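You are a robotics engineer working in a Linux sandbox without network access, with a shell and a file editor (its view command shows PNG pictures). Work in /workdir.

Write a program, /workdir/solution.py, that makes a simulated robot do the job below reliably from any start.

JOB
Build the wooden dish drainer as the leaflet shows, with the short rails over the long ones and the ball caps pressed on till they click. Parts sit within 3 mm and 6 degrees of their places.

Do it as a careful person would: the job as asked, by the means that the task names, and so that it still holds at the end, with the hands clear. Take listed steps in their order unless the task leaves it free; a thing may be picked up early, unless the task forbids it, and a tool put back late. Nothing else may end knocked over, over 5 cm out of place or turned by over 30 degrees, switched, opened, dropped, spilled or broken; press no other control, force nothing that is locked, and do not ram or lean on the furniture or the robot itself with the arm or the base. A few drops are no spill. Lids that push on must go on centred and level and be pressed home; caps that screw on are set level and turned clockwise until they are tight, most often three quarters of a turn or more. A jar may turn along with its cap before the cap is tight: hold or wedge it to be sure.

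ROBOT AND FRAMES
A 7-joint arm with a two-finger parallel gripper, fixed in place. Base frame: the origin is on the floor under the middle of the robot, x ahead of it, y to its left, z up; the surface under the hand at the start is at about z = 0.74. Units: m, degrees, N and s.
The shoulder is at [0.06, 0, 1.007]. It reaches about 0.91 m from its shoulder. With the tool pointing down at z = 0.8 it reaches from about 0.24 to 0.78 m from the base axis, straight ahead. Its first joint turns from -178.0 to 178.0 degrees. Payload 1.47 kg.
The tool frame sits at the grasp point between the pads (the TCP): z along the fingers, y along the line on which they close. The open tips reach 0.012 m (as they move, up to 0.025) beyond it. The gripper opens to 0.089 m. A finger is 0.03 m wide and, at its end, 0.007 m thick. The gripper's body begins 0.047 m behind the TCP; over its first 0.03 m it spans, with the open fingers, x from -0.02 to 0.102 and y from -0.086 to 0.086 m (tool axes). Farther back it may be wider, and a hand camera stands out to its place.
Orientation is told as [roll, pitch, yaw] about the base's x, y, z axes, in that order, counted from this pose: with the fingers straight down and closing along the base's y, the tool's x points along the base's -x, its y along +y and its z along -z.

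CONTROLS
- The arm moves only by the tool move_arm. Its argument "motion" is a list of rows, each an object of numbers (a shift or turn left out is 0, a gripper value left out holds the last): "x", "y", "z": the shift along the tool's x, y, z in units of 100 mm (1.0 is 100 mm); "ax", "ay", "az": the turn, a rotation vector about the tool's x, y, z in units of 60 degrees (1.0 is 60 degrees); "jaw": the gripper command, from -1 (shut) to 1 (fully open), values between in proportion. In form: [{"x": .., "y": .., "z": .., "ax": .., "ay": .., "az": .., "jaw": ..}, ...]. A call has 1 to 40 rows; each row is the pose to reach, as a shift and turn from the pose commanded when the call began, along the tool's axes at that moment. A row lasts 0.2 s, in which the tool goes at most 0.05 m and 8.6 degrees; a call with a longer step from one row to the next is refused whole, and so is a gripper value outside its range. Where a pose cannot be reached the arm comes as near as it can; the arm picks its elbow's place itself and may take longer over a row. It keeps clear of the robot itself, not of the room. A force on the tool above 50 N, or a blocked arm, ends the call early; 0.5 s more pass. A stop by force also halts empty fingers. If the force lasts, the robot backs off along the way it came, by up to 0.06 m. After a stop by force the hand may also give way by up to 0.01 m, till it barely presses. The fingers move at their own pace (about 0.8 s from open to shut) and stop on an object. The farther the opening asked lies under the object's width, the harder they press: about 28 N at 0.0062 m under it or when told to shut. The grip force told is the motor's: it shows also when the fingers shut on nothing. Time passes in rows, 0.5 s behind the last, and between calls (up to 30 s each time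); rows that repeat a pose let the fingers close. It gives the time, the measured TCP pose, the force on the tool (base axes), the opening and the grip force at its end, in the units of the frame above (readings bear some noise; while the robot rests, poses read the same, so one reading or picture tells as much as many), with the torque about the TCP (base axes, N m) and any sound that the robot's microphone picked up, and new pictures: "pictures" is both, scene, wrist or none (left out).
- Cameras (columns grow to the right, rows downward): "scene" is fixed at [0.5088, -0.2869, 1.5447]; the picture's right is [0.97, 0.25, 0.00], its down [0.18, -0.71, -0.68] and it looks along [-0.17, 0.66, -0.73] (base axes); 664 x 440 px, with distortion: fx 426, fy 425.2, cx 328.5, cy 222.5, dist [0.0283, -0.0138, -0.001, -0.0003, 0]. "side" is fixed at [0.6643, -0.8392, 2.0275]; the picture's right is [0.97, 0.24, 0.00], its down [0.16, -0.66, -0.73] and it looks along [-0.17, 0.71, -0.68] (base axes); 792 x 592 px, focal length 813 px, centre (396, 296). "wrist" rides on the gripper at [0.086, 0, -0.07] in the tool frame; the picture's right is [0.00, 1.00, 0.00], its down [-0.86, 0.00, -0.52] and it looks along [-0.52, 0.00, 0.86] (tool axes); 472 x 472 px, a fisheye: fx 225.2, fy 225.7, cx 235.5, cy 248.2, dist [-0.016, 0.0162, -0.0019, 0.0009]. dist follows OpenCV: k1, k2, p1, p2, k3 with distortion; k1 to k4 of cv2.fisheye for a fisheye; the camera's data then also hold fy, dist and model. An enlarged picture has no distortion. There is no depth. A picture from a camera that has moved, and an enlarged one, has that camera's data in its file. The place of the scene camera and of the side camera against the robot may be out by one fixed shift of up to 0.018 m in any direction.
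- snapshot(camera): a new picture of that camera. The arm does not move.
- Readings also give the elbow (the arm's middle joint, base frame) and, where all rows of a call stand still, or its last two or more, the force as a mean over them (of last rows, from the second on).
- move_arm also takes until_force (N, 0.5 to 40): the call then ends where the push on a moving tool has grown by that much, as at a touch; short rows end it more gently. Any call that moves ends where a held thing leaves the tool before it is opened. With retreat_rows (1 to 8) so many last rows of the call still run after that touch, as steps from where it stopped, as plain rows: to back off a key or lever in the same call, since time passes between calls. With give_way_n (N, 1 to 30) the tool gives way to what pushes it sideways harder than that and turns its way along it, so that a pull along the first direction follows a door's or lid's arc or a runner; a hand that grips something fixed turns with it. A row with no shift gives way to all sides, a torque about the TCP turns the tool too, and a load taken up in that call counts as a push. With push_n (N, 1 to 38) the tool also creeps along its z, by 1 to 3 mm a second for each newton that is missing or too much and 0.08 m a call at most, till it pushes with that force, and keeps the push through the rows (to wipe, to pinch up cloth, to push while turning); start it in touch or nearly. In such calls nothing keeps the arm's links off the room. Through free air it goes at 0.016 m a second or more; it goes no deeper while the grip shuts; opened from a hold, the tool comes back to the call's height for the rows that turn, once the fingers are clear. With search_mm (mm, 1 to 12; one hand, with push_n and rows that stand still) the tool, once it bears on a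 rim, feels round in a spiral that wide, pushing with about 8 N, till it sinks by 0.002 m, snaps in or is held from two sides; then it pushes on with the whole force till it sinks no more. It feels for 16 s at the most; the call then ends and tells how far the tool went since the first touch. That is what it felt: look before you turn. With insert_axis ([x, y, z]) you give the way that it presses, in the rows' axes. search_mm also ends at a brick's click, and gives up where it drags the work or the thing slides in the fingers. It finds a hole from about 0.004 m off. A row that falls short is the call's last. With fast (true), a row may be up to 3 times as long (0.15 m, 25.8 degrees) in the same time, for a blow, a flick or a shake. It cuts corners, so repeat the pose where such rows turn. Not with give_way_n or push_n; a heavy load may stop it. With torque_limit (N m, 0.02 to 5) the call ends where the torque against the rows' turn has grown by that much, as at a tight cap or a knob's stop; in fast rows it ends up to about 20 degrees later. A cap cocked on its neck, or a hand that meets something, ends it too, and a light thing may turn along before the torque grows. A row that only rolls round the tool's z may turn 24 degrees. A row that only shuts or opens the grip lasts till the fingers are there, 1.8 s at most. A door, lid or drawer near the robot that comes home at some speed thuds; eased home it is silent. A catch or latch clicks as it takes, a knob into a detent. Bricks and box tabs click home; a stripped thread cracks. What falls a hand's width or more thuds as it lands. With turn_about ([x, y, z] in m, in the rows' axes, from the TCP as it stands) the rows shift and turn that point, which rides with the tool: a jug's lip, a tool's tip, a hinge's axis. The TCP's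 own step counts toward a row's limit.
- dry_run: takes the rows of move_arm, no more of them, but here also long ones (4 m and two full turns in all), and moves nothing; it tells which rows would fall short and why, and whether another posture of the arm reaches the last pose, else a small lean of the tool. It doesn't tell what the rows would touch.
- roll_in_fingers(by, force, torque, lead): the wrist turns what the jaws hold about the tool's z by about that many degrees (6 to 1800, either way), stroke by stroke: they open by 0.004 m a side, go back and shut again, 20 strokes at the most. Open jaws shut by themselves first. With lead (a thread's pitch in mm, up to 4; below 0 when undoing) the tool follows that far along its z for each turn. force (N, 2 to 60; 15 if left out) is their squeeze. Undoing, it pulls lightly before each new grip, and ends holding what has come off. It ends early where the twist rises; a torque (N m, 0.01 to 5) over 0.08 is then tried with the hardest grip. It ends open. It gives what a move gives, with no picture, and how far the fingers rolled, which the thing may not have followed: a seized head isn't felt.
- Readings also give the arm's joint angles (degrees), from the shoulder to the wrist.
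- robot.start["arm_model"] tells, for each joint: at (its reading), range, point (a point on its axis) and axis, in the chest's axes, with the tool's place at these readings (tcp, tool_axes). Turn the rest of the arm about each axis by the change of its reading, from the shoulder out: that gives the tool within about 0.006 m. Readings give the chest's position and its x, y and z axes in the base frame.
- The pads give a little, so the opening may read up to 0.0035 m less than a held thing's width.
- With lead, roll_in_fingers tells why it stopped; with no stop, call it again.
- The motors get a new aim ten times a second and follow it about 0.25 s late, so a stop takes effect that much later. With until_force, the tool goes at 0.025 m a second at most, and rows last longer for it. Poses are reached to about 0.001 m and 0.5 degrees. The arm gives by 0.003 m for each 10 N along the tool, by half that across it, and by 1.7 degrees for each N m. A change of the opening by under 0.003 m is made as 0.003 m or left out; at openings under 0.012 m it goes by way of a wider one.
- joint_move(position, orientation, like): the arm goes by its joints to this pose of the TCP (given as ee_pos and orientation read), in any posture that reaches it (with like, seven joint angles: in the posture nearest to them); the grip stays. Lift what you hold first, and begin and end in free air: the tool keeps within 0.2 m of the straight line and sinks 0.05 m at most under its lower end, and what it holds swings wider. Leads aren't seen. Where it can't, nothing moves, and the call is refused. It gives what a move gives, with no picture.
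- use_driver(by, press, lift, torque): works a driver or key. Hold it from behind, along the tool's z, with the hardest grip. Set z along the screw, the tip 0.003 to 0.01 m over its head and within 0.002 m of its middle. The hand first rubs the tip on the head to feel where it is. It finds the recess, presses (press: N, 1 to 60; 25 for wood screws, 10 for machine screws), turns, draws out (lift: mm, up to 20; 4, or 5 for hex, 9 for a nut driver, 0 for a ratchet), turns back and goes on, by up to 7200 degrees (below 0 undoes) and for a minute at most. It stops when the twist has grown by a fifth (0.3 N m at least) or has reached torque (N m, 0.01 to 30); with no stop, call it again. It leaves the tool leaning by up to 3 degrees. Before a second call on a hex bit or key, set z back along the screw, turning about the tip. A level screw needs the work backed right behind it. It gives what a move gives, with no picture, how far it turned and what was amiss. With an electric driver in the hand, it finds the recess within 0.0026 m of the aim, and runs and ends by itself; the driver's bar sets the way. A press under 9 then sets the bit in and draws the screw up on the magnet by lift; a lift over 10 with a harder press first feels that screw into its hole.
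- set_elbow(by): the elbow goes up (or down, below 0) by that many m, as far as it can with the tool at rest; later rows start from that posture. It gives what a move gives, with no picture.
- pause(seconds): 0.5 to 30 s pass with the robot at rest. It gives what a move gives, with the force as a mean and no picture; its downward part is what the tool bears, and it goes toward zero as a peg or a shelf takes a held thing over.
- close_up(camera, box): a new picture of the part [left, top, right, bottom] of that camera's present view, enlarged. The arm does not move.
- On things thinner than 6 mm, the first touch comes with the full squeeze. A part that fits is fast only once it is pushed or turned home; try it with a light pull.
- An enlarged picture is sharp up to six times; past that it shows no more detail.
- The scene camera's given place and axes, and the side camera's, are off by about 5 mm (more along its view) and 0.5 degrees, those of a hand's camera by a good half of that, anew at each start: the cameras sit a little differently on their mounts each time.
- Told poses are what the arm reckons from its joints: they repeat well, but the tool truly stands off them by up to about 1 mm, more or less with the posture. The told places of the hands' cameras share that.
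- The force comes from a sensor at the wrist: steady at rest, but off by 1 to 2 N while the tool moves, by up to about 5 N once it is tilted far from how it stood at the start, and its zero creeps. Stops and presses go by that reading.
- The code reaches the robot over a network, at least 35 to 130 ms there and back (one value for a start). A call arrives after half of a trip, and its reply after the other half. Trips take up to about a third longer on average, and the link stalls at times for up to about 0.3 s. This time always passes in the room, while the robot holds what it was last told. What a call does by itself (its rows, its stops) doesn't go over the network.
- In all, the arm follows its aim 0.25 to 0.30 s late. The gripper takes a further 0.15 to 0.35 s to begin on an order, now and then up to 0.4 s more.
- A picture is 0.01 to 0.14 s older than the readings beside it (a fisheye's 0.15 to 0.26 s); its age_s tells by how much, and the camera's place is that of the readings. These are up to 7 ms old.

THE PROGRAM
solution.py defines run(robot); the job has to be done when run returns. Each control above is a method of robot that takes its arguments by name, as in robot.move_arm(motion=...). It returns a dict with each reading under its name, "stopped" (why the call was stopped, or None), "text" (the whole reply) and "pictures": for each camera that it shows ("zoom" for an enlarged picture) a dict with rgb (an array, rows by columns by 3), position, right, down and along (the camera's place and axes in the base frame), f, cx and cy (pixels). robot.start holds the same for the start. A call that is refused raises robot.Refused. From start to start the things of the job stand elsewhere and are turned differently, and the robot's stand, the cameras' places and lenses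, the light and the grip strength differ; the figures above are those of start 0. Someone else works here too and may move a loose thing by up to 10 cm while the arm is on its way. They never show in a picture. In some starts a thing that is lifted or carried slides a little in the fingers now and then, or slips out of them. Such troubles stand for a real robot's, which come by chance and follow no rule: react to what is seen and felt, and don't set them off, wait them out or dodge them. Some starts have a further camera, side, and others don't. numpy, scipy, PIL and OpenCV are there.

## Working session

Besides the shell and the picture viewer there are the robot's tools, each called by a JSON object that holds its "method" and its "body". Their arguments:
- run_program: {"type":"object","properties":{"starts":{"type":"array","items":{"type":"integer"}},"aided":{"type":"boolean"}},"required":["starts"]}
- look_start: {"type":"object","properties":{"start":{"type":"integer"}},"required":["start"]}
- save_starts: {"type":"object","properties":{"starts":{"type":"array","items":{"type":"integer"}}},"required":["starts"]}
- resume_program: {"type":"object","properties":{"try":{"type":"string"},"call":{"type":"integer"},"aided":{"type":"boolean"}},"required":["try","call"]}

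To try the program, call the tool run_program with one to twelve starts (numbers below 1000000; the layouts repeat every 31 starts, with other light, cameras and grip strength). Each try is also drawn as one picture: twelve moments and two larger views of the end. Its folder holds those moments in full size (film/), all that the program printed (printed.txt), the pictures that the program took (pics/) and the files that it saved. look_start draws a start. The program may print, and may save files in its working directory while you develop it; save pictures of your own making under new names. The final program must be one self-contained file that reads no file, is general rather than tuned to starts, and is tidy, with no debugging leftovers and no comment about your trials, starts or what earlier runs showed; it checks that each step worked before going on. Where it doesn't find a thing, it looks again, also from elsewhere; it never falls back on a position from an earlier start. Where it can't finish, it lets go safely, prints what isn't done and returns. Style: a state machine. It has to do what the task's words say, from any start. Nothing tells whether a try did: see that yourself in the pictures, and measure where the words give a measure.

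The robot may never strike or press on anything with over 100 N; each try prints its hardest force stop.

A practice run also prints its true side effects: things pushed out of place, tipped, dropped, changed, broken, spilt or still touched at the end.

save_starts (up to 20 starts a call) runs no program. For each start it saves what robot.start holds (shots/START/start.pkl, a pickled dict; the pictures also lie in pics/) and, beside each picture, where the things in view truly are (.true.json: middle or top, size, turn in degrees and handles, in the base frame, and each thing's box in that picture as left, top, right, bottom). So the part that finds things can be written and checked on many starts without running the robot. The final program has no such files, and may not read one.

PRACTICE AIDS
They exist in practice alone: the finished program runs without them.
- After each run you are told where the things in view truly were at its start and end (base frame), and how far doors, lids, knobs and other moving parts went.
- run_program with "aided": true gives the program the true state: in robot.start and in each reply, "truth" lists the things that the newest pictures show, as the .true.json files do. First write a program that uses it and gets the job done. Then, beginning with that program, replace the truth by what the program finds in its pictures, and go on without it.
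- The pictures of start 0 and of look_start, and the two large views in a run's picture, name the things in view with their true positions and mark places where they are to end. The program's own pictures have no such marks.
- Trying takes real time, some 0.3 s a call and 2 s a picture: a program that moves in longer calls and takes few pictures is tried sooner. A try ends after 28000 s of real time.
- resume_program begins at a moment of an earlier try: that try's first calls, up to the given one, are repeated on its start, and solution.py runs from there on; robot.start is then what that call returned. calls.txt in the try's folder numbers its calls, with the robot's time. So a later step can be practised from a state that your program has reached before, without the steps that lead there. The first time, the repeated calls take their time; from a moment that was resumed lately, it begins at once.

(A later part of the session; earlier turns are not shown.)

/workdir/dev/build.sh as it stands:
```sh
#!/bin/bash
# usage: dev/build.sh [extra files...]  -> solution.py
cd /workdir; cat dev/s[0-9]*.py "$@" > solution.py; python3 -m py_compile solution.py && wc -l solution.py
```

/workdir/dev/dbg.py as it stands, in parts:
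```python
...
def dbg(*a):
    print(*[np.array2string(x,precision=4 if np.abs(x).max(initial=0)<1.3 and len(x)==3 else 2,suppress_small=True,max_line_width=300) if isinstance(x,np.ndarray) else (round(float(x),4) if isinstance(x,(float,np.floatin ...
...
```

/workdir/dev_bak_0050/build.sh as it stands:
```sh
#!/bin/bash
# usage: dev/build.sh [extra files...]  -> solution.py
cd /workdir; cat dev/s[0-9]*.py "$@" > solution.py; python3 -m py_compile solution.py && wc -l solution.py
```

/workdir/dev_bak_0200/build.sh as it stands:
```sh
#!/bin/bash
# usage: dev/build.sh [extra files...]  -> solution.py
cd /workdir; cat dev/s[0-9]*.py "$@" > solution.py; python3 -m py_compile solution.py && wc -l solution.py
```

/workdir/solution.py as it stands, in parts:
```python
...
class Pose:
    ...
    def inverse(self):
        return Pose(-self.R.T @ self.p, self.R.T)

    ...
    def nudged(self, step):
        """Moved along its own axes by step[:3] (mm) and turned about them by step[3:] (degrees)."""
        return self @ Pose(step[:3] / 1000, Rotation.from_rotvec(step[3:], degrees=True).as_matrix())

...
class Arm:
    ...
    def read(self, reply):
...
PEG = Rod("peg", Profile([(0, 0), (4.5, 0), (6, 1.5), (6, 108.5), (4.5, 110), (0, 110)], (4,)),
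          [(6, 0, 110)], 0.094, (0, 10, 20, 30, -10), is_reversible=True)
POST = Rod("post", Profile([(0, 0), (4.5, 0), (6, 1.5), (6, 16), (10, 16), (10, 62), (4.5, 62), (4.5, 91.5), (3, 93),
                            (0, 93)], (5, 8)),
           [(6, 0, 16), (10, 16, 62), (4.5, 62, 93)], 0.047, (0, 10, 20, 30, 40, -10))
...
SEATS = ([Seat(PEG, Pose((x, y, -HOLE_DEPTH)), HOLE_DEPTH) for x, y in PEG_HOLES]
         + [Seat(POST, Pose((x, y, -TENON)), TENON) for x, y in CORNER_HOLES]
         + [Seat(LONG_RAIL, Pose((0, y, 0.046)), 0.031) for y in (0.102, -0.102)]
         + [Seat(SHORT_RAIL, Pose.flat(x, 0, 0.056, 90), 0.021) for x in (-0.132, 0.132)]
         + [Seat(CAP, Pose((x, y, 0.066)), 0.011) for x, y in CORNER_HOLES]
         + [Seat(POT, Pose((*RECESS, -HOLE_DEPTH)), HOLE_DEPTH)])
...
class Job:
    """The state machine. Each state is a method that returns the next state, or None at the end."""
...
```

```bash
cd /workdir; cat dev/s7_eyes.py; cat dev/dbg.py; cat dev/final.py; cat dev/sum.sh; ls runs | tail -40
```

```text
# ---------------------------------------------------------------- searching for loose parts

class Clues:
    """What a view shows that the known things do not explain: edge directions and green."""

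    CHANNELS = np.array([[0.33, 2, -1], [0.33, 0, 2], [0.33, -2, -1]], np.float32)

    def __init__(self, view, low_solids, decoys):
        self.view = view
        smooth = cv2.GaussianBlur(view.rgb, (0, 0), 0.8)
        dy, dx = np.gradient(np.log(smooth + 12) @ self.CHANNELS, axis=(0, 1))
        xx, yy, xy = (np.sum(product, -1) for product in (dx * dx, dy * dy, dx * dy))
        scale = xx + yy + 0.01 ** 2 + cv2.GaussianBlur(np.minimum(xx + yy, 0.05 ** 2), (0, 0), 4)

        red, green, blue = np.moveaxis(smooth, -1, 0)
        self.green = np.clip(((green - np.maximum(red, blue)) / (green + 20) - 0.02) / 0.1, 0, 1)
        self.green[self._cover(decoys) > 0] = np.nan

        covered = self._cover(view.screens[len(low_solids):])
        wires = np.vstack([box.wires(150) for box in low_solids])
        wires = wires[view.inside(view.project(wires)) & ~view.hidden(wires)]
        for pixel, size in zip(view.project(wires), view.pixel_size(wires)):
            cv2.circle(covered, pixel.round().astype(int).tolist(), min(3, 1 + round(0.001 / size)), 1, -1)
        self.field = np.dstack([xx - yy, 2 * xy]) * ((1 - covered) / scale)[..., None]

    def _cover(self, boxes):
        """The pixels that show any of some boxes."""
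        view = self.view
        pixels = np.stack(np.meshgrid(np.arange(0, view.width, 2), np.arange(0, view.height, 2)), -1) + 0.5
        ground = view.on_plane(pixels, TABLE)
        covered = np.any([box.hides(view.eye, ground) for box in boxes], 0)
        return cv2.dilate(covered.astype(np.uint8).repeat(2, 0).repeat(2, 1), np.ones((3, 3)))

    def edge_match(self, points, tangents, blur):
        """From -1 to 1: how well the picture shows edges along `tangents` at `points`, give or take `blur` pixels."""
        field = cv2.GaussianBlur(self.field, (0, 0), blur) * np.hypot(1, blur / 1.5)
        field /= np.maximum(1, np.linalg.norm(field, axis=-1, keepdims=True))
        pixels = self.view.project(points)
        dx, dy = np.moveaxis(unit(self.view.project(points + 0.002 * tangents) - pixels), -1, 0)
        found = np.nan_to_num(self.view.lookup(pixels, field.astype(np.float32)))
        return found[..., 0] * (dy * dy - dx * dx) - found[..., 1] * 2 * dx * dy

    def greenness(self, points):
        return self.view.lookup(self.view.project(points), self.green)


class Search:
    """Finds a part in whatever way it stands or lies, by scoring many placements and refining the best."""

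    STAGES = ((1.0, 400), (1.0, 200), (0.75, 100), (0.5, 50), (0.35, 30), (0.2, 20), (0.1, 12))
    BLANK = 0.25

    def __init__(self, kind, clues, floor, tops, rng):
        self.kind, self.clues, self.floor, self.tops, self.rng = kind, clues, floor, tops, rng

    def score(self, middles, axes, blur):
        total = 0
        for clue in self.clues:
            points, tangents, weights = self.kind.outline(middles, axes, clue.view.eye)
            match = clue.edge_match(points, tangents, blur / clue.view.pixel_size(middles.mean(0)))
            total += self.BLANK + np.sum(weights * np.where(weights < 0, match.clip(0), match - self.BLANK), 1)
            inside = middles[:, None] + np.linspace(-0.35, 0.35, 4)[:, None] * self.kind.length * axes[:, None]
            total += 0.4 * (np.nan_to_num(clue.greenness(inside)).mean(1) - 0.5) * self.kind.is_green
        afloat = middles[:, 2] - self.kind.resting_height(self.tops, middles, axes)
        return total / len(self.clues) - 5 * np.clip(afloat - 0.005, 0, 1)

    def run(self, centre, spread):
        """The best placements (score, pose) within about `spread` of `centre`, best first."""
        kind, rng = self.kind, self.rng
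        blur, count = (0.0008, 12000) if kind is CAP else (0.002, 60000)
        middles = centre + rng.normal(size=(count, 3)) * spread * rng.uniform(0.05, 1.3, (count, 1))
        axes = kind.likely_axes(rng, count)
        if kind is not CAP:
            middles[:, 2] = np.where(rng.random(count) < 0.85, kind.resting_height(self.floor, middles, axes),
                                     kind.resting_height(self.tops, middles, axes))
        for fineness, keep in self.STAGES:
            scores = self.score(middles, axes, blur * fineness)
            order = np.argsort(0.02 * np.linalg.norm((middles - centre)[:, :2], axis=1) / max(spread, 0.03) - scores)
            cells = np.round(np.column_stack([middles[order, :2] / 0.012, axes[order] * 4])).astype(int)
            kept = order[np.sort(np.unique(cells, axis=0, return_index=True)[1])[:keep]]
            found = [(scores[i], kind.pose_at(middles[i], axes[i])) for i in kept[:12]]
            middles, axes = self._scatter(middles[kept], axes[kept], blur * fineness)
        return sorted(found, key=lambda option: -option[0])

    def _scatter(self, middles, axes, blur):
        """Copies of placements, all but the first of each shaken a little."""
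        kind, rng, copies = self.kind, self.rng, 6000 // len(middles)
        middles, axes = np.repeat(middles, copies, 0), np.repeat(axes, copies, 0)
        shake = rng.random((len(middles), 1)) * blur
        shake[::copies] = 0
        slide = axes * rng.normal(size=shake.shape) * kind.length * 45
        middles = middles + shake * (1.5 * rng.normal(size=middles.shape) + slide)
        axes = unit(axes + shake * rng.normal(size=axes.shape) * 3 / kind.length)
        axes[(rng.random(len(axes)) < 0.1) & (shake[:, 0] > 0)] *= -1
        if kind is not CAP:
            middles[:, 2] = np.maximum(middles[:, 2], kind.resting_height(self.floor, middles, axes) - 0.002)
        return middles, axes


def find_balls(clues, points):
    """Those of some points that are the middles of green balls, clearest first."""
    points = points[np.any([np.nan_to_num(clue.greenness(points)) > 0.4 for clue in clues], 0)]
    total, weight, found = np.zeros(len(points)), 0.0, []
    for clue in clues if len(points) else ():
        sight = unit(points - clue.view.eye)
        across = unit(np.cross(sight, X))
        ring = level(np.arange(0, 360, 36.0))[:, :2] @ np.stack([across, np.cross(sight, across)], 1)
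        inner, outer = (clue.greenness(points[:, None] + radius * ring) for radius in (0.0095, 0.018))
        inner[clue.view.hidden(points[:, None] + 0.0095 * (ring - sight[:, None]))] = np.nan
        trust = np.isfinite(inner).mean(1) ** 2 * np.minimum(1, 0.0025 / clue.view.pixel_size(points)) ** 2
        inner = np.nansum(inner, 1) / np.isfinite(inner).sum(1).clip(1)
        total, weight = total + trust * (inner - np.nan_to_num(outer).mean(1)), weight + trust
    scores = total / (weight + 0.25)
    for i in np.argsort(-scores):
        if scores[i] > 0.4 and all(np.linalg.norm(points[i] - other) > 0.023 for other in found):
            found.append(points[i])
            dbg('ball', points[i], scores[i])
    return found


# ---------------------------------------------------------------- looking

class Eyes:
    """Takes pictures with the wrist camera and measures things in them."""

    def __init__(self, robot, arm, world, pilot):
        self.robot, self.arm, self.world, self.pilot = robot, arm, world, pilot
        self.fix = np.zeros(6)
        self.mount = arm.pose.inverse() @ View(robot.start["pictures"]["wrist"], self.fix).told
        self.rng = pilot.rng

    def screen(self, views, *sought):
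        """Tells views what stands in their way, leaving out the parts that are being looked for."""
        solids = self.world.solids(self.pilot.load, *sought)
        for view in views:
            view.screens = solids + (view.hand if self.pilot.load in sought else view.hand + view.load)
        return views

    def _view(self, picture):
        view = View(picture, self.fix)
        boxes = [box.moved(self.arm.pose) for box in self.pilot.carried_boxes()]
        count = len(hand_boxes(0.0))
        view.hand, view.load = boxes[:count], boxes[count:]
        return self.screen([view])[0]

    def wide(self):
        return self._view(self.robot.snapshot(camera="wrist")["pictures"]["wrist"])

    def close(self, wide, points, margin):
        """An enlarged picture of the part of a wide view that shows some points."""
        pixels = wide.project(points)
        low, high = pixels.min(0), pixels.max(0)
        half = np.clip((high - low).max() / 2 + margin / wide.pixel_size(np.mean(points, 0)), 40, 115)
        middle = np.clip((low + high) / 2, half + 1, wide.width - half - 1)
        box = [float(value) for value in (*(middle - half), *(middle + half))]
        return self._view(self.robot.close_up(camera="wrist", box=box)["pictures"]["zoom"])

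    def look(self, margin, *groups):
        """A wide view, and a close one of each group of points."""
        wide = self.wide()
        return [wide] + [self.close(wide, np.array(points), margin) for points in groups]

    def aimed_at(self, target, twist, lean, distance, above=0.0, aside=0.0):
        """The tool pose that shows a target from a distance, some degrees above and beside the picture's middle."""
        axes = tool_axes(bearing(target - self.arm.shoulder) + twist, lean)
        return Pose(target - axes @ self.mount(distance * turn(X, above) @ turn(Y, aside) @ Z), axes)

    def vantage(self, target, earlier, distance, sought):
        """A reachable pose with a clear sight of a target, from a side unlike those of `earlier` views."""
        pilot = self.pilot
        cloud, relief = skin(pilot.carried_boxes() + hand_boxes(FULL_GAP)), self.world.relief(pilot.load)
        screens = [box for box in self.world.solids(pilot.load, sought) if 0.002 < box.distance(target) < 0.2]
        rim = target + 0.012 * np.vstack([np.eye(3), -np.eye(3)[:2]])
        best, choice = np.inf, None
        trials = self.rng.uniform([-140, -15, 0, 0, -25], [140, 35, 1, 30, 25], (400, 5))
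        for twist, lean, further, above, aside in trials:
            pose = self.aimed_at(target, twist, lean, distance + 0.15 * further ** 2, above, aside)
            eye = pose(self.mount.p)
            apart = min([angle_between(eye - target, view.eye - target) for view in earlier], default=60)
            cost = (max(0, 60 - apart) ** 2 / 500 + 1.5 * further ** 2 + np.hypot(above, aside) / 40
                    + max(0, 30 - angle_between(eye - target, Z)) / 30 + self.arm.aim.gap_to(pose)[1] / 120)
            if cost < best and self.arm.posture(pose).easy and relief.headroom(pose(cloud)) > pilot.HEADROOM:
                cost += 8 * np.mean(np.any([box.hides(eye, rim) for box in screens], 0))
                if cost < best:
                    best, choice = cost, pose
        if choice is None:
            raise Setback("there is nowhere to look from")
        return choice

    def circle(self, target, distance, sought, details):
        """Wide views of a target from three sides, each followed by close views of what `details(wide)` names."""
        views = []
        for _ in range(3):
            self.pilot.travel(self.vantage(target, views, distance, sought), None if self.pilot.load else FULL_GAP)
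            wide = self.wide()
            views += [wide] + [self.close(wide, points, 0.015) for points in details(wide)]
        return views

    def spot(self, part, wide):
        """The points of a part to enlarge. A ball is first looked up in the wide view, as it may have rolled."""
        balls = self.balls([wide], part.middle, 0.03, part) if part.kind is CAP else []
        if balls:
            part.pose = CAP.pose_at(balls[0], Z)
        return part.ends()

    def calibrate(self, views):
        """Finds how the camera really sits on the hand, from views of the board from several sides."""
        for reach in (0.006, 0.003, 0.0015):
            board, sightings = self.world.board.pose, []
            for view in views:
                _, seen, points = observe_edges(view, place_edges(BOARD_EDGES, board), reach)
                noise = 2000 * np.maximum(view.pixel_size(points[seen]) * 0.3, reach / 8)
                sightings.append((view.told, BOARD_EDGES[seen], unit(points[seen] - view.eye) @ view.pose.R, noise))

            def moved_board(values):
                return board.nudged(np.array([values[6], values[7], 0, 0, 0, values[8]]))

            def errors(values):
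                found = [values[:6] / [3, 3, 3, 0.3, 0.3, 0.3]]
                for told, edges, rays, noise in sightings:
                    camera, placed = told.nudged(values[:6]), place_edges(edges, moved_board(values))
                    found.append(edge_errors(camera.p, rays @ camera.R.T, placed) / noise)
                return np.concatenate(found)

            values = least_squares(errors, np.r_[self.fix, 0, 0, 0], loss="soft_l1").x
            self.fix, self.world.board.pose = values[:6], moved_board(values)
            for view in views:
                view.pose = view.told.nudged(self.fix)

    def find_base(self, base, views, centre, half, yaws=range(0, 360, 3)):
        """Searches for the board or a tray. Returns the search's score and the fit of the best place."""
        edges = self.world.edges(base)
        for view in views:
            view.screens = view.hand + view.load
        score, pose = search_flat(views, edges, base.top, centre, half, yaws, 0.004)[0]
        fit = Fit(lambda eye: edges, pose, views, [8, 8, 0, 0, 0, 3], (0.008, 0.003, 0.0015))
        dbg('found', base.name, score, fit.share, fit.pose.p, fit.pose.yaw)
        return score, fit

    def track(self, base, views):
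        """Brings the pose of the board or a tray up to date. False if the views speak against it being there."""
        views = [view for view in views if np.linalg.norm((view.eye - base.pose.p)[:2]) < 0.33]
        if not views:
            return True
        edges = self.world.edges(base)
        sought = [part for part in self.world.parts if part.base is base and base is not self.world.board]
        fit = Fit(lambda eye: edges, base.pose, self.screen(views, *sought), [1, 1, 0, 0, 0, 0.2], (0.002, 0.001))
        if fit.in_sight < 60:
            return True
        rivals = [Fit(lambda eye: edges, base.pose, views, [8, 8, 0, 0, 0, 3], (0.005, 0.002, 0.001))]
        if rivals[0].share < 0.33:
            rivals.append(self.find_base(base, views, base.pose.p, 0.13, base.pose.yaw + np.arange(-60, 61, 3))[1])
        for rival in rivals:
            if rival.share > 0.3 and rival.support > max(50, 1.25 * fit.support + 10):
                fit = rival
        dbg(base.name, (base.pose.inverse() @ fit.pose).p * 1000, wrap(fit.pose.yaw - base.pose.yaw), fit.support, fit.share)
        if fit.share > 0.22:
            self.world.move(base, fit.pose)
        return fit.share > 0.22

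    def fit_part(self, part, views, spread, reaches, frame=None, start=None):
        return Fit(part.kind.edges, start or part.pose, self.screen(views, part), spread, reaches, frame)

    def is_astray(self, part, views):
        """Whether views speak against a part being in its seat."""
        fit = self.fit_part(part, views, [1, 1, 2, 1, 1, 0], (0.003, 0.0015))
        dbg('final', part.kind.name, fit.change, fit.support, fit.share, dbg_truth(part.kind.name, fit.pose(part.kind.middle)))
        return fit.in_sight > 30 and (fit.share < 0.25 or np.linalg.norm(fit.change[:3]) > 3)

    def fit_load(self, views):
        """How the load sits in the hand: as it was taken, unless a slide explains the pictures clearly better."""
        part, tool = self.pilot.load, self.arm.pose
        part.pose = tool @ self.pilot.grip
        stayed = self.fit_part(part, views, [0.5, 0.5, 0.5, 0.3, 0.3, 0.3], (0.0015, 0.0008), tool)
        swing = 0 if part.kind is CAP else 0.45 / part.kind.length
        slides = {(x, 0, z, 0, pitch, 0) for z in (0, 4, 8)
                  for x, pitch in ((0, 0), (4, 0), (-4, 0), (0, swing), (0, -swing))}
        slid = max((self.fit_part(part, views, [2, 0.5, 2, 0.3, swing / 2, 0.3], (0.003, 0.0015, 0.0008), tool,
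                                  tool.nudged(np.array(slide)) @ self.pilot.grip) for slide in slides),
                   key=lambda fit: fit.support)
        dbg_fit('stayed', part, views, stayed)
        has_slid = slid.support > 1.15 * stayed.support + 4 and slid.share > 1.15 * stayed.share
        if has_slid:
            dbg_fit('SLID', part, views, slid)
        return slid if has_slid else stayed

    def target(self, seat, views):
        """Where a seat is. A cap's seat follows the tip of its pin, as the post has some play."""
        pose = self.world.board.pose @ seat.pose
        if seat.kind is CAP:
            post = min((part for part in self.world.parts if part.kind is POST),
                       key=lambda part: np.linalg.norm(part.middle - pose.p))
            fit = self.fit_part(post, views, [0.5, 0.5, 0, 1, 1, 0], (0.002, 0.001, 0.0006))
            dbg_fit('pin', post, views, fit)
            if fit.share > 0.25:
                pose = Pose(at_height(fit.pose(POST.height * Z), pose.p[2]), pose.R)
        return pose

    def clues(self, views, *sought):
        low, decoys = self.world.low_solids(), self.world.decoys(*sought)
        return [Clues(view, low, decoys + view.hand) for view in self.screen(views, *sought)]

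    def search(self, part, views, centre, spread):
        """The likeliest placements (score, pose) of a part near `centre`."""
        search = Search(part.kind, self.clues(views, part), self.world.floor(), self.world.relief(part), self.rng)
        return search.run(centre, spread)

    def socketed(self, part, views, centre, radius):
        """How well views show a part in each socket within `radius` of `centre`: (share, pose)."""
        spread, reaches = [0.5, 0.5, 0.3, 0.5, 0.5 if part.kind.is_round else 0.1, 0], (0.002, 0.001)
        if part.kind is CAP:
            spread, reaches = [0.7, 0.7, 2, 2, 2, 0], (0.003, 0.001)
        fits = [(self.fit_part(part, views, spread, reaches, start=pose), pose)
                for pose in self.world.sockets(part.kind, centre, radius)]
        return [(fit.share * (fit.change[2] < 2), pose) for fit, pose in fits]

    def candidates(self, part, views, centre):
        """Places (promise, pose) where wide views seem to show a lost part."""
        kind = part.kind
        if kind is CAP:
            balls = self.balls(views, centre, 0.4, part)
            return [(-np.linalg.norm(ball - centre), CAP.pose_at(ball, Z)) for ball in balls]
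        spread = [3, 3, 3, 3, 3, 0 if kind.is_round else 2]
        return ([(score + 0.3 * self.fit_part(part, views, spread, (0.003, 0.0015), start=pose).share, pose)
                 for score, pose in self.search(part, views, centre, 0.07) if score > 0.3]
                + [option for option in self.socketed(part, views, centre, 0.08) if option[0] > 0.3])

    def measure(self, part, views):
        """The pose of a roughly known part, which may stand or lie in any way; None if it is not there."""
        kind = part.kind
        searched = [view for view in views if (view.model is None) == (kind is CAP)]
        found = self.search(part, searched, part.middle, 0.004 if kind is CAP else 0.02)
        swing = 8 if kind is CAP else 3
        spread = [3, 3, 3, swing, swing, 0 if kind.is_round else 2]
        fits = [(score, self.fit_part(part, views, spread, (0.003, 0.0015, 0.001)[kind is CAP:],
                                      pose @ Pose(kind.middle), pose)) for score, pose in found[:4]]
        score, fit = max(fits, key=lambda option: option[0] + 0.5 * option[1].share)
        dbg('measure', score, [(round(float(s), 2), round(angle_between(p.R[:, 2], Z))) for s, p in found[:7]], fit.doubt)
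        dbg_fit('study', part, views[1::2] if kind.is_round else views[::3], fit)
        for share, pose in self.socketed(part, views, part.middle, 0.015):
            dbg('socket', share)
            if share > max(0.28, 0.85 * fit.share):
                return pose
        if score < 0.3 or fit.share < 0.3:
            return None
        middle, axis = fit.pose(kind.middle), fit.pose.R @ kind.axis
        axis = -axis if kind.is_reversible and axis[2] < 0 else axis
        is_upright = kind.is_round and angle_between(axis, Z) < (8 if kind is CAP else 2)
        return kind.pose_at(middle, Z if is_upright else axis)

    def balls(self, views, centre, half, *sought):
        """The middles of the ball caps that lie, or sit on a post, within `half` of `centre`."""
        points = ground_grid(centre, half, 0.0, 0.003).reshape(-1, 3)
        points[:, 2] = self.world.floor().ground(points) + CAP.width / 2
        perched = [pose(CAP.middle) for pose in self.world.sockets(CAP, centre, half)]
        return find_balls(self.clues(views, *sought), np.vstack([points] + perched))


# ---- development only
import pickle, time, traceback, os
LOG=[]; TRUTH=[[]]; ALLT=[]
_F=open('debug.txt','w')
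def dbg(*a):
    print(*[np.array2string(x,precision=4 if np.abs(x).max(initial=0)<1.3 and len(x)==3 else 2,suppress_small=True,max_line_width=300) if isinstance(x,np.ndarray) else (round(float(x),4) if isinstance(x,(float,np.floating)) else x) for x in a],file=_F,flush=True)
_N=[0]; _DUMP=open('fits.pkl','wb')
def dbg_truth(name,p):
    ts=[t for t in TRUTH[0] if name.split()[-1] in t['name']]
    if not ts: return ''
    t=min(ts,key=lambda t:np.linalg.norm(np.array(t['centre'])-p))
    return f"TRUE-est {np.round((np.array(t['centre'])-p)*1000,1)} tilt {t['tilt']} yaw {t['yaw']}"
def dbg_fit(tag,part,views,fit):
    dbg(tag,part.kind.name,fit.pose.p,fit.change,fit.support,fit.share)
    ims=[]
    for v in views[-4:]:
        im=np.ascontiguousarray(v.rgb[...,::-1].astype(np.uint8))
        if im.shape[:2]!=(472,472): continue
        e=place_edges(part.kind.edges(fit.pose.inverse()(v.eye)),fit.pose); hid=v.hidden(e[:,:3])
        for u,h in zip(v.project(e[:,:3]),hid):
            if np.all(np.abs(u)<2000): cv2.circle(im,(int(u[0]*16),int(u[1]*16)),14,(255,0,0) if h else (0,0,255),-1,cv2.LINE_AA,4)
        ims.append(im)
    _N[0]+=1; dbg('   pic',_N[0],'tilt',round(float(angle_between(fit.pose.R[:,2],Z)),1),dbg_truth(part.kind.name,fit.pose(part.kind.middle)))
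    if ims:
        im=np.hstack(ims); cv2.putText(im,str(_N[0]),(4,20),0,.7,(0,255,255),2); cv2.imwrite(f'f{_N[0]:03d}.jpg',im)
    B=lambda bs:[(b.pose.p,b.pose.R,b.half) for b in bs]
    pickle.dump(dict(n=_N[0],kind=part.kind.name,prior=(part.pose.p,part.pose.R),fit=(fit.pose.p,fit.pose.R),truth=TRUTH[0],tool=_TOOL[0],
        views=[dict(pic=PICS.get(id(v.dist) if 0 else v.told.p.tobytes()+v.centre.tobytes()),pose=(v.pose.p,v.pose.R),screens=B(v.screens)) for v in views]),_DUMP); _DUMP.flush()
PICS={}; _CALL=[0]; _TOOL=[None]
_run=run
class _Spy:
    def __init__(s,r): s._r=r; s.start=r.start; s.Refused=r.Refused
    def __getattr__(s,name):
        f=getattr(s._r,name)
        def g(**k):
            r=f(**k); _CALL[0]+=1
            if r.get('truth'): TRUTH[0]=r['truth']; ALLT.append(r['truth'])
            if 'ee_pos' in r: _TOOL[0]=(r['ee_pos'],r['orientation'])
            for c,p in (r.get('pictures') or {}).items():
                PICS[np.array(p['position'],float).tobytes()+np.array([p['cx'],p['cy']]).tobytes()]=f'{_CALL[0]:03d}_{c}'
            t=r.get('text','')
            snd=r.get('heard')
            if snd or (r.get('stopped') and 'as was asked' not in r['stopped']): dbg('   !! call',_CALL[0],name,r.get('stopped'),snd)
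            return r
        return g
def run(robot):
    robot.start.setdefault('arm_model',{'point':[0,[.06,0,0]]})
    try: _run(_Spy(robot))
    except Exception as e:
        dbg('CRASH',traceback.format_exc()); print('crash',repr(e)[:100])
    dbg('cpu',time.process_time(),'calls',_CALL[0])
_choose=Job.choose
def _dump_choose(self):
    w=self.world; P=lambda p:(p.p.tolist(),p.R.tolist())
    st=dict(call=_CALL[0],fix=self.eyes.fix.tolist(),leaflet=P(w.leaflet),bases=[P(b.pose) for b in w.bases],
        parts=[(p.kind.name,P(p.pose),w.bases.index(p.base) if p.base else -1,p.status,SEATS.index(p.seat) if p.seat else -1) for p in w.parts])
    open('states.txt','a').write(repr(st)+'\n'); dbg('   state at call',_CALL[0],'seated',sum(p.seat is not None for p in w.parts))
    return _choose(self)
_dump_choose.__name__='choose'; Job.choose=_dump_choose
def restore(self,st):
    w=self.world; K={s.kind.name:s.kind for s in SEATS}; self.eyes.fix=np.array(st['fix']); w.leaflet=Pose(*st['leaflet'])
    for b,p in zip(w.bases,st['bases']): b.pose=Pose(*p)
    w.board.pose=Pose.flat(*w.board.pose.p[:2],BOARD_TOP,w.board.pose.yaw)
    w.parts=[]
    for n,p,b,status,s in st['parts']:
        q=Part(K[n],Pose(*p),w.bases[b] if b>=0 else None,status); q.seat=SEATS[s] if s>=0 else None; w.parts.append(q)
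        if q.seat: q.pose=w.board.pose@q.seat.pose
import glob,re,sys
lines=''.join(open(f).read() for f in sorted(glob.glob('/workdir/dev/s[0-9]*.py'))).split('\n')
out=[]
for l in lines:
    if re.match(r'\s*dbg',l):
        if out[-1].rstrip().endswith(':') and 'SLID' in l: out.pop()
        continue
    out.append(l)
s='\n'.join(out); assert 'dbg' not in s and 'traceback' not in s
open(sys.argv[1] if len(sys.argv)>1 else '/workdir/solution.py','w').write(s)
for i,l in enumerate(out):
    if len(l)>120: print('long',i+1,l.strip()[:80])
print(len(out),'lines')
#!/bin/bash
# usage: dev/sum.sh runprefix : troubles of each run
for d in /workdir/runs/$1*; do echo "## $(basename $d) $(grep -c 'CLICK True' $d/debug.txt) clicks; $(tail -1 $d/debug.txt); $(cat $d/printed.txt | tr '\n' ' ' | cut -c1-150)"
grep -E "SETBACK|CRASH|SLID|!!.*(tool|force|block)|SEARCH|^shift|CLICK False|INJECT" $d/debug.txt | grep -v "snap$" | sed -e 's/stopped in row \([0-9]*\): /stop\1 /' | cut -c1-${2:-140}
grep "^final" $d/debug.txt | awk '{s=0; for(i=1;i<=NF;i++) if ($i=="TRUE-est") s=i; if(!s) s=NF+1; if (m==""||$(s-1)<m) {m=$(s-1); n=$2" "$3}} END {print "   min final share",m,n}'
done
014_start10
014_start3
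014_start31
015_start10
016_start10
017_start33
017_start35
017_start36
017_start37
017_start38
017_start39
018_start62
018_start63
018_start65
018_start71
018_start72
018_start73
019_start72
020_start71
021_start35
022_start35
023_start35
024_start93
024_start94
024_start95
024_start96
024_start97
024_start98
025_start100
025_start101
025_start102
025_start103
025_start104
025_start99
026_start99
027_start99
028_start99
029_start99
030_start100
031_start102
```

```bash
cd /workdir; ls runs/025_start99 | grep -v '^f[0-9]' ; grep -n -A25 "== approach cutlery" runs/025_start100/debug.txt | cut -c1-200 | head -60; for d in runs/02[45]* runs/029* runs/03* runs/017*; do echo $d; grep -E "^final cutlery" $d/debug.txt | cut -c1-200; done
```

```text
calls.txt
debug.txt
film
film.png
fits.pkl
pics
printed.txt
solution.py
states.txt
468:== approach cutlery pot 855.5 [  1.1   7.4   7.5 111.6  -1.6  61.5 129.6]
469-hold 0.7516 [ 3.14  0.57  0.86  0.   -0.   -3.14] 0.077
470-approach cutlery pot [0.6325 0.0312 0.7533] [-0.15 -0.26  0.    0.    0.    0.  ] 183 0.4236
471-   pic 46 tilt 0.0 TRUE-est [ 0.5  0.8 -1.3] tilt 0 yaw -45.0
472-== pick cutlery pot 869.7 [-13.4  24.5  19.6  97.3  -9.3  59.9   9.3]
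473-down None [-0.3204 -0.1559 -0.4013] [-0.3  0.   0.5]
474-shut 0.0585 [-0.26  0.32  0.54] [-0.04 -0.06  0.  ]
475-== carry cutlery pot 878.0 [-13.1  25.3  19.   98.5  -9.4  57.8   9.3]
476-goal [ 37.93   0.58   0.85   0.1    0.01 -87.08]
477-== align cutlery pot 882.3 [22.2 23.9 19.4 89.2 -8.2 68.4 92.5]
478-board [ 0.8763 -0.3281  0.    ] -0.1976 215 0.5443
479-stayed cutlery pot [0.5208 0.3582 0.85  ] [ 0.68  0.45 -0.02 -0.01 -0.1   0.01] 269 0.5524
480-   pic 47 tilt 0.1 TRUE-est [ 1.  -0.1 -2. ] tilt 0 yaw -95.0
481-== insert cutlery pot 882.3 [22.2 23.9 19.4 89.2 -8.2 68.4 92.5]
482-over [ 0.5586 -0.1203  0.5892] 0.1478
483-in stopped in row 10: the force o [0.66 0.48 1.49] [-0.15 -0.34  2.24]
484-== release cutlery pot 893.8 [ 21.4  30.4  19.7  97.2 -12.   54.5  94.9]
485-board [-0.0203 -0.6028  0.    ] 0.2859 147 0.4623
486-seated cutlery pot 0.5
487-== choose cutlery pot 897.6 [ 21.1  27.2  20.2  94.7 -10.4  60.   93.9]
488-   state at call 475 seated 19
489-== inspect cutlery pot 897.6 [ 21.1  27.2  20.2  94.7 -10.4  60.   93.9]
490-board [-0.33  1.34  0.  ] -0.222 728 0.5787
491-final peg [-0.25 -0.23  0.14  0.39 -0.05  0.  ] 167 0.6473 TRUE-est [-0.6 -0.5 -0.1] tilt 0 yaw 41.0
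492-final peg [-0.5  -0.79  0.32  0.09  0.02  0.  ] 145 0.5534 TRUE-est [ 0.   0.3 -0.3] tilt 0 yaw -5.0
493-final peg [-0.56 -0.54 -0.23  0.2   0.41  0.  ] 210 0.7317 TRUE-est [0.3 0.2 0.2] tilt 0 yaw 41.0
runs/024_start93
final cutlery pot [ 0.61  0.08 -0.19  0.16 -0.32  0.  ] 224 0.4103 TRUE-est [-0.   0.3  0.2] tilt 0 yaw -80.0
runs/024_start94
final cutlery pot [ 0.68 -0.48 -0.96 -0.35 -0.08  0.  ] 202 0.3762 TRUE-est [ 0.9 -0.6  1. ] tilt 0 yaw 155.0
runs/024_start95
final cutlery pot [ 0.39  0.6   0.17  0.35 -0.13  0.  ] 184 0.337 TRUE-est [-0.9 -0.1 -0.2] tilt 0 yaw 114.0
runs/024_start96
final cutlery pot [ 0.82  0.32  0.13  0.1  -0.15  0.  ] 231 0.4231 TRUE-est [-0.2  0.7 -0.1] tilt 0 yaw -80.0
runs/024_start97
final cutlery pot [ 2.4  -0.44 -0.52 -0.27 -0.78  0.  ] 221 0.4115 TRUE-est [-0.6  0.1  0.5] tilt 0 yaw -94.0
runs/024_start98
final cutlery pot [ 0.31  1.12 -0.05  0.79 -0.09  0.  ] 213 0.3901 TRUE-est [-1.3 -0.8  0.1] tilt 0 yaw -128.0
runs/025_start100
final cutlery pot [ 0.57  0.87 -0.16  0.27 -0.11  0.  ] 231 0.4231 TRUE-est [-0.4  0.3  0.2] tilt 0 yaw -95.0
runs/025_start101
final cutlery pot [ 0.21 -0.7  -0.06 -0.56 -0.04  0.  ] 228 0.4176 TRUE-est [-1.4  0.7  0.1] tilt 0 yaw -130.0
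runs/025_start102
final cutlery pot [-0.53  1.32 -0.53  0.32  0.3   0.  ] 205 0.3755 TRUE-est [-0.1 -0.6  0.5] tilt 0 yaw -141.0
final cutlery pot [-0.26 -0.35  0.06 -0.27  0.16  0.  ] 164 0.3004 TRUE-est [ 0.5  0.4 -0.1] tilt 0 yaw -141.0
runs/025_start103
final cutlery pot [-0.07  1.16  0.5   0.45 -0.14  0.  ] 196 0.3636 TRUE-est [-0.7  0.3 -0.5] tilt 0 yaw 20.0
runs/025_start104
final cutlery pot [-0.4   3.05  0.35  1.79  0.38  0.  ] 204 0.3736 TRUE-est [-1.3 -0.9 -0.3] tilt 0 yaw 117.0
final cutlery pot [0.12 1.25 0.15 0.88 0.26 0.  ] 199 0.3672 TRUE-est [-0.2 -0.6 -0.1] tilt 0 yaw 117.0
runs/025_start99
final cutlery pot [-0.33  1.12 -0.41  0.19  0.09  0.  ] 236 0.4322 TRUE-est [ 0.1 -0.9  0.4] tilt 0 yaw 131.0
runs/029_start99
final cutlery pot [ 0.28  1.07 -0.18  0.5  -0.16  0.  ] 190 0.348 TRUE-est [-1.2 -0.6  0.2] tilt 0 yaw 132.0
runs/030_start100
final cutlery pot [ 0.44 -0.52  0.17 -0.11  0.12  0.  ] 205 0.3755 TRUE-est [ 0.1  0.1 -0.2] tilt 0 yaw -94.0
runs/031_start102
final cutlery pot [-1.19  0.42 -0.7   0.05  0.37  0.  ] 195 0.4276 TRUE-est [0.9 0.2 0.7] tilt 0 yaw -141.0
runs/017_start33
final cutlery pot [ 0.32  0.67 -0.44  0.21  0.12  0.  ] 234 0.4294 TRUE-est [-0.4 -0.4  0.4] tilt 0 yaw 113.0
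runs/017_start35
final cutlery pot [ 0.68  1.05 -0.1   0.41  0.1   0.  ] 217 0.3974 TRUE-est [-1.2 -0.8  0.1] tilt 0 yaw -95.0
runs/017_start36
final cutlery pot [-0.77 -0.84 -0.12 -0.2   0.25  0.  ] 210 0.3846 TRUE-est [ 0.3 -0.1  0.1] tilt 0 yaw -129.0
runs/017_start37
final cutlery pot [ 0.29  0.31 -0.12  0.01  0.06  0.  ] 167 0.3104 TRUE-est [ 0.7 -0.1  0.1] tilt 0 yaw 131.0
runs/017_start38
final cutlery pot [ 0.54 -0.24 -0.43 -0.28 -0.26  0.  ] 230 0.4212 TRUE-est [-0.8  0.9  0.4] tilt 0 yaw -95.0
runs/017_start39
final cutlery pot [ 0.91  1.33 -0.35  0.57 -0.13  0.  ] 195 0.375 TRUE-est [ 0.5 -0.6  0.4] tilt 0 yaw -130.0
```

```bash
cd /workdir; cat dev/s3_edges.py | sed -n 120,240p; cat dev/fits.py
```

```text
        grey = np.log(view.sample(grid) @ tint + 12)
        grey[view.hidden(grid)] = np.nan
        slope = np.nan_to_num(np.dstack(np.gradient(grey)[::-1])).astype(np.float32)
        slope = cv2.GaussianBlur(slope, (0, 0), 0.7)
        trust = (np.isfinite(grey) / view.pixel_size(grid) ** 2)[..., None]
        total = total + trust * slope / (np.linalg.norm(slope, axis=-1, keepdims=True) + 0.04)
        weight = weight + trust
    return cv2.GaussianBlur((total / (weight + 1e-9)).astype(np.float32), (0, 0), 0.6)


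def search_flat(views, edges, z, centre, half, yaws, step=0.0025, count=1, tint=(0, 0.5, 0.5)):
    """The best placements (score, pose) of a model of level edges within `half` of `centre`."""
    size = int(np.linalg.norm(edges[:, :2], axis=1).max() / step) + 2
    scores = 0
    for height in np.unique(edges[:, 2]):
        grid = ground_grid(centre, half + size * step, z + height, step)
        slope, layer = slope_map(views, grid, np.array(tint, np.float32)), []
        for yaw in yaws:
            turned = place_edges(edges[edges[:, 2] == height], Pose(R=turn(Z, yaw)))
            cells = np.round(turned[:, :2] / step).astype(int) + size
            pattern = np.zeros((2 * size + 1, 2 * size + 1, 2), np.float32)
            np.add.at(pattern, (cells[:, 1], cells[:, 0]), -turned[:, 9:] * turned[:, 6:8] / len(edges))
            layer.append(cv2.matchTemplate(slope, pattern, cv2.TM_CCORR))
        scores = scores + np.array(layer)
    best, which = np.max(scores, 0), np.argmax(scores, 0)
    found = []
    for _ in range(count):
        row, col = np.unravel_index(np.argmax(best), best.shape)
        x, y, _ = grid[row + size, col + size]
        found.append((float(best[row, col]), Pose.flat(x, y, z, yaws[which[row, col]])))
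        cv2.circle(best, (int(col), int(row)), int(0.02 / step), -1.0, -1)
    return found


def observe_edges(view, edges, reach):
    """Looks across each placed edge sample for the nearest strong edge in the picture.

    Returns which samples are in sight, which of those showed an edge, and where the edges were seen.
    """
    points, tangents = edges[:, :3], edges[:, 3:6]
    across = unit(np.cross(tangents, points - view.eye))
    across *= np.sign(np.sum(across * edges[:, 6:9], -1, keepdims=True) + 1e-9)
    pixel = view.pixel_size(points)
    step = np.maximum(pixel * 0.6, reach / 14)
    ticks = np.arange(-18, 19)
    probes = points[:, None] + (step[:, None] * ticks)[..., None] * across[:, None]
    slide = (np.maximum(pixel, 0.0002)[:, None] * tangents)[:, None]
    profile = np.mean([view.sample(probes + k * slide) for k in (-1, 0, 1)], 0)
    in_sight = ~np.isnan(profile[:, 12:-12]).any((1, 2)) & ~view.hidden(points)
    profile = np.where(np.isnan(profile), np.nan_to_num(profile[:, 18:19]), profile)
    slope = ndimage.gaussian_filter1d(profile, 1.5, axis=1, order=1)
    slope /= ndimage.gaussian_filter1d(profile, 8, axis=1) + 20
    strength = np.where(edges[:, 9:] == EITHER, np.sqrt(np.mean(slope ** 2, -1)), -edges[:, 9:] * slope.mean(-1))
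    offsets = np.abs(ticks) * step[:, None] / np.maximum(reach, 2 * pixel)[:, None]
    peaks = (strength >= np.roll(strength, 1, 1)) & (strength > np.roll(strength, -1, 1)) & (offsets <= 1)
    merit = np.where(peaks, np.sqrt(np.maximum(strength, 0)) * (1 - 0.5 * offsets ** 2), 0)
    k = np.clip(np.argmax(merit, 1), 1, len(ticks) - 2)
    rows = np.arange(len(edges))
    before, top, after = (strength[rows, k + d] for d in (-1, 0, 1))
    shift = ticks[k] + np.clip((before - after) / (2 * (before - 2 * top + after) - 1e-9), -0.5, 0.5)
    seen = in_sight & (merit[rows, k] > 0) & (top > 0.009)
    return in_sight, seen, points + (shift * step)[:, None] * across


def edge_errors(eye, rays, edges):
    """How far each ray passes from its edge, in mm."""
    return np.sum(unit(np.cross(edges[:, 3:6], rays)) * (edges[:, :3] - eye), -1) * 1000


class Fit:
    """Fits an edge model to pictures.

    `model(eye)` gives the edges in the thing's frame; `spread` is how far (mm, degrees) the pose may be off
    along and about the axes of `frame` (by default its own), with 0 for what is known.
    """

    def __init__(self, model, pose, views, spread, reaches, frame=None):
        spread = np.array(spread, float)
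        free = spread > 0
        frame = pose if frame is None else frame
        mount = frame.inverse() @ pose
        change = np.zeros(6)

        def posed(values):
            change[free] = values
            return frame.nudged(change) @ mount

        def errors(values):
            guess = posed(values)
            return np.concatenate([edge_errors(view.eye, rays, place_edges(edges, guess)) / noise
                                   for view, edges, rays, noise in self.sightings])

        values = np.zeros(free.sum())
        for reach in reaches:
            self.pose = posed(values)
            self.in_sight = self._observe(model, views, reach)
            for _ in range(4):
                now = errors(values)
                slopes = np.array([errors(values + 0.01 * d) - now for d in np.eye(len(values))]).T / 0.01
                weights = 1 / (1 + (now / 1.5) ** 2) / 4
                stiffness = slopes.T @ (slopes * weights[:, None]) + np.diag(spread[free] ** -2.0)
                values = values - np.linalg.solve(stiffness, slopes.T @ (weights * now) + values / spread[free] ** 2)
        self.pose = posed(values)
        self.change = change
        self.doubt = np.zeros(6)
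        self.doubt[free] = np.sqrt(np.diag(np.linalg.inv(stiffness)))
        self.support = int(np.sum(np.abs(errors(values)) < 2))
        self.share = self.support / max(self.in_sight, 12)

    def _observe(self, model, views, reach):
        self.sightings, total = [], 0
        for view in views:
            edges = model(self.pose.inverse()(view.eye))
            in_sight, seen, points = observe_edges(view, place_edges(edges, self.pose), reach)
            noise = 1000 * np.maximum(view.pixel_size(points[seen]) * 0.3, max(reach / 8, 0.00012))
            self.sightings.append((view, edges[seen], unit(points[seen] - view.eye), noise))
            total += in_sight.sum()
        return total
exec(open('/workdir/dev/off.py').read())
def load_fits(d):
    out=[]; f=open(d+'/fits.pkl','rb'); tags={}
    lines=open(d+'/debug.txt').read().split('\n')
    for a,b in zip(lines,lines[1:]):
        if b.startswith('   pic'): tags[int(b.split()[1])]=a.split()[0]
    while True:
        try: e=pickle.load(f)
        except EOFError: break
        e['tag']=tags.get(e['n']); e['dir']=d; out.append(e)
    return out
def fit_views(e):
    vs=[]
    for s in e['views']:
        v=View(callpic(e['dir'],int(s['pic'].split('_')[0])),np.zeros(6)); v.pose=Pose(*s['pose']); v.screens=[Box(Pose(p,R),-h,h) for p,R,h in s['screens']]; vs.append(v)
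    return vs
```

```bash
cd /workdir; ls runs/025_start99/pics | tail -8; ls runs/025_start99/film | tail; tail -5 runs/025_start99/calls.txt | cut -c1-200; cat runs/025_start99/printed.txt
```

```text
539_zoom.json
539_zoom.png
541_wrist.json
541_wrist.png
543_wrist.json
543_wrist.png
545_wrist.json
545_wrist.png
02_88s.png
03_117s.png
04_150s.png
05_209s.png
06_264s.png
07_369s.png
08_463s.png
09_576s.png
10_790s.png
11_882s.png
493 872.0 s move_arm
494 872.1 s snapshot
495 875.1 s move_arm
496 875.2 s snapshot
497 882.0 s move_arm
Not done: a ball cap did not click.
```

```bash
cd /workdir; cat >> dev/dbg.py <<'EOF'
def dbg_end():
    last={}
    for ts in ALLT[-4:]:
        for t in ts: last[t['name']]=t
    if 'board' not in ' '.join(last): return
    b=[t for n,t in last.items() if 'board' in n][0]
    w=_JOB[0].world
    rods=[np.array(t['centre']) for n,t in last.items() if n.startswith(('peg','post')) and 'tray' not in n]
    B=w.board.pose
    seats=[s for s in SEATS if s.kind in (PEG,POST)]
    def res(v):
        P=B.nudged(np.array([v[0],v[1],0,0,0,v[2]])); out=[]
        for r in rods:
            d=[(r-P(s.pose.p))[:2]*1000 for s in seats]; out+=list(min(d,key=np.linalg.norm))
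        return out
    v=least_squares(res,[0,0,0],loss='soft_l1').x; P=B.nudged(np.array([v[0],v[1],0,0,0,v[2]]))
    out=[]
    for n,t in last.items():
        if 'tray' in n or 'board' in n or 'leaflet' in n: continue
        c=P.inverse()(np.array(t['centre']))
        d=min(((c-s.pose(s.kind.middle))*1000 for s in SEATS),key=np.linalg.norm)
        out.append((round(float(np.linalg.norm(d)),1),n,d.round(1).tolist(),t['tilt']))
    out.sort(reverse=True)
    dbg('TRUEEND',len(out),out[:3],[o for o in out if 'pot' in o[1]])
_JOB=[None]; _report=Job.report
def report(self):
    _JOB[0]=self
    try: dbg_end()
    except Exception: dbg(traceback.format_exc())
    return _report(self)
Job.report=report
EOF
sed -i 's/|CLICK False|INJECT"/|CLICK False|INJECT|TRUEEND"/' dev/sum.sh
python3 - <<'EOF'
import pickle
f=open('/workdir/runs/025_start100/fits.pkl','rb')
while True:
    try: e=pickle.load(f)
    except EOFError: break
print([(t['name'],t['centre']) for t in e['truth']])
EOF
dev/build.sh dev/dbg.py; python3 -c "import ast;ast.parse(open('solution.py').read())"
```

```text
[('drilled drainer board', [0.474, 0.413, 0.752]), ('plate peg', [0.475, 0.472, 0.801]), ('plate peg', [0.386, 0.454, 0.801]), ('plate peg', [0.444, 0.387, 0.801]), ('plate peg', [0.447, 0.506, 0.801]), ('plate peg', [0.504, 0.439, 0.801]), ('plate peg', [0.415, 0.42, 0.801]), ('corner post', [0.465, 0.58, 0.794]), ('corner post', [0.638, 0.38, 0.794]), ('corner post', [0.311, 0.447, 0.794]), ('corner post', [0.483, 0.246, 0.794]), ('long rail', [0.397, 0.347, 0.815]), ('short rail', [0.56, 0.313, 0.825]), ('long rail', [0.551, 0.48, 0.815]), ('short rail', [0.388, 0.513, 0.825]), ('cutlery pot', [0.522, 0.358, 0.903])]
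2259 solution.py
```

```bash
cd /workdir; python3 - <<'EOF'
s=open('dev/dbg.py').read()
a=s.index("    last={}\n"); b=s.index("    w=_JOB[0].world")
s=s[:a]+"    if not ALLT: return\n    last=max(ALLT[-3:],key=len)\n"+s[b:]
s=s.replace("rods=[np.array(t['centre']) for n,t in last.items() if n.startswith(('peg','post')) and 'tray' not in n]","rods=[np.array(t['centre']) for t in last if t['name'] in ('plate peg','corner post')]")
s=s.replace("    for n,t in last.items():\n        if 'tray'","    for t in last:\n        n=t['name']\n        if 'tray'")
open('dev/dbg.py','w').write(s)
EOF
tail -32 dev/dbg.py | head -12; dev/build.sh dev/dbg.py
```

```text
    for n,p,b,status,s in st['parts']:
        q=Part(K[n],Pose(*p),w.bases[b] if b>=0 else None,status); q.seat=SEATS[s] if s>=0 else None; w.parts.append(q)
        if q.seat: q.pose=w.board.pose@q.seat.pose
def dbg_end():
    if not ALLT: return
    last=max(ALLT[-3:],key=len)
    w=_JOB[0].world
    rods=[np.array(t['centre']) for t in last if t['name'] in ('plate peg','corner post')]
    B=w.board.pose
    seats=[s for s in SEATS if s.kind in (PEG,POST)]
    def res(v):
        P=B.nudged(np.array([v[0],v[1],0,0,0,v[2]])); out=[]
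2257 solution.py
```

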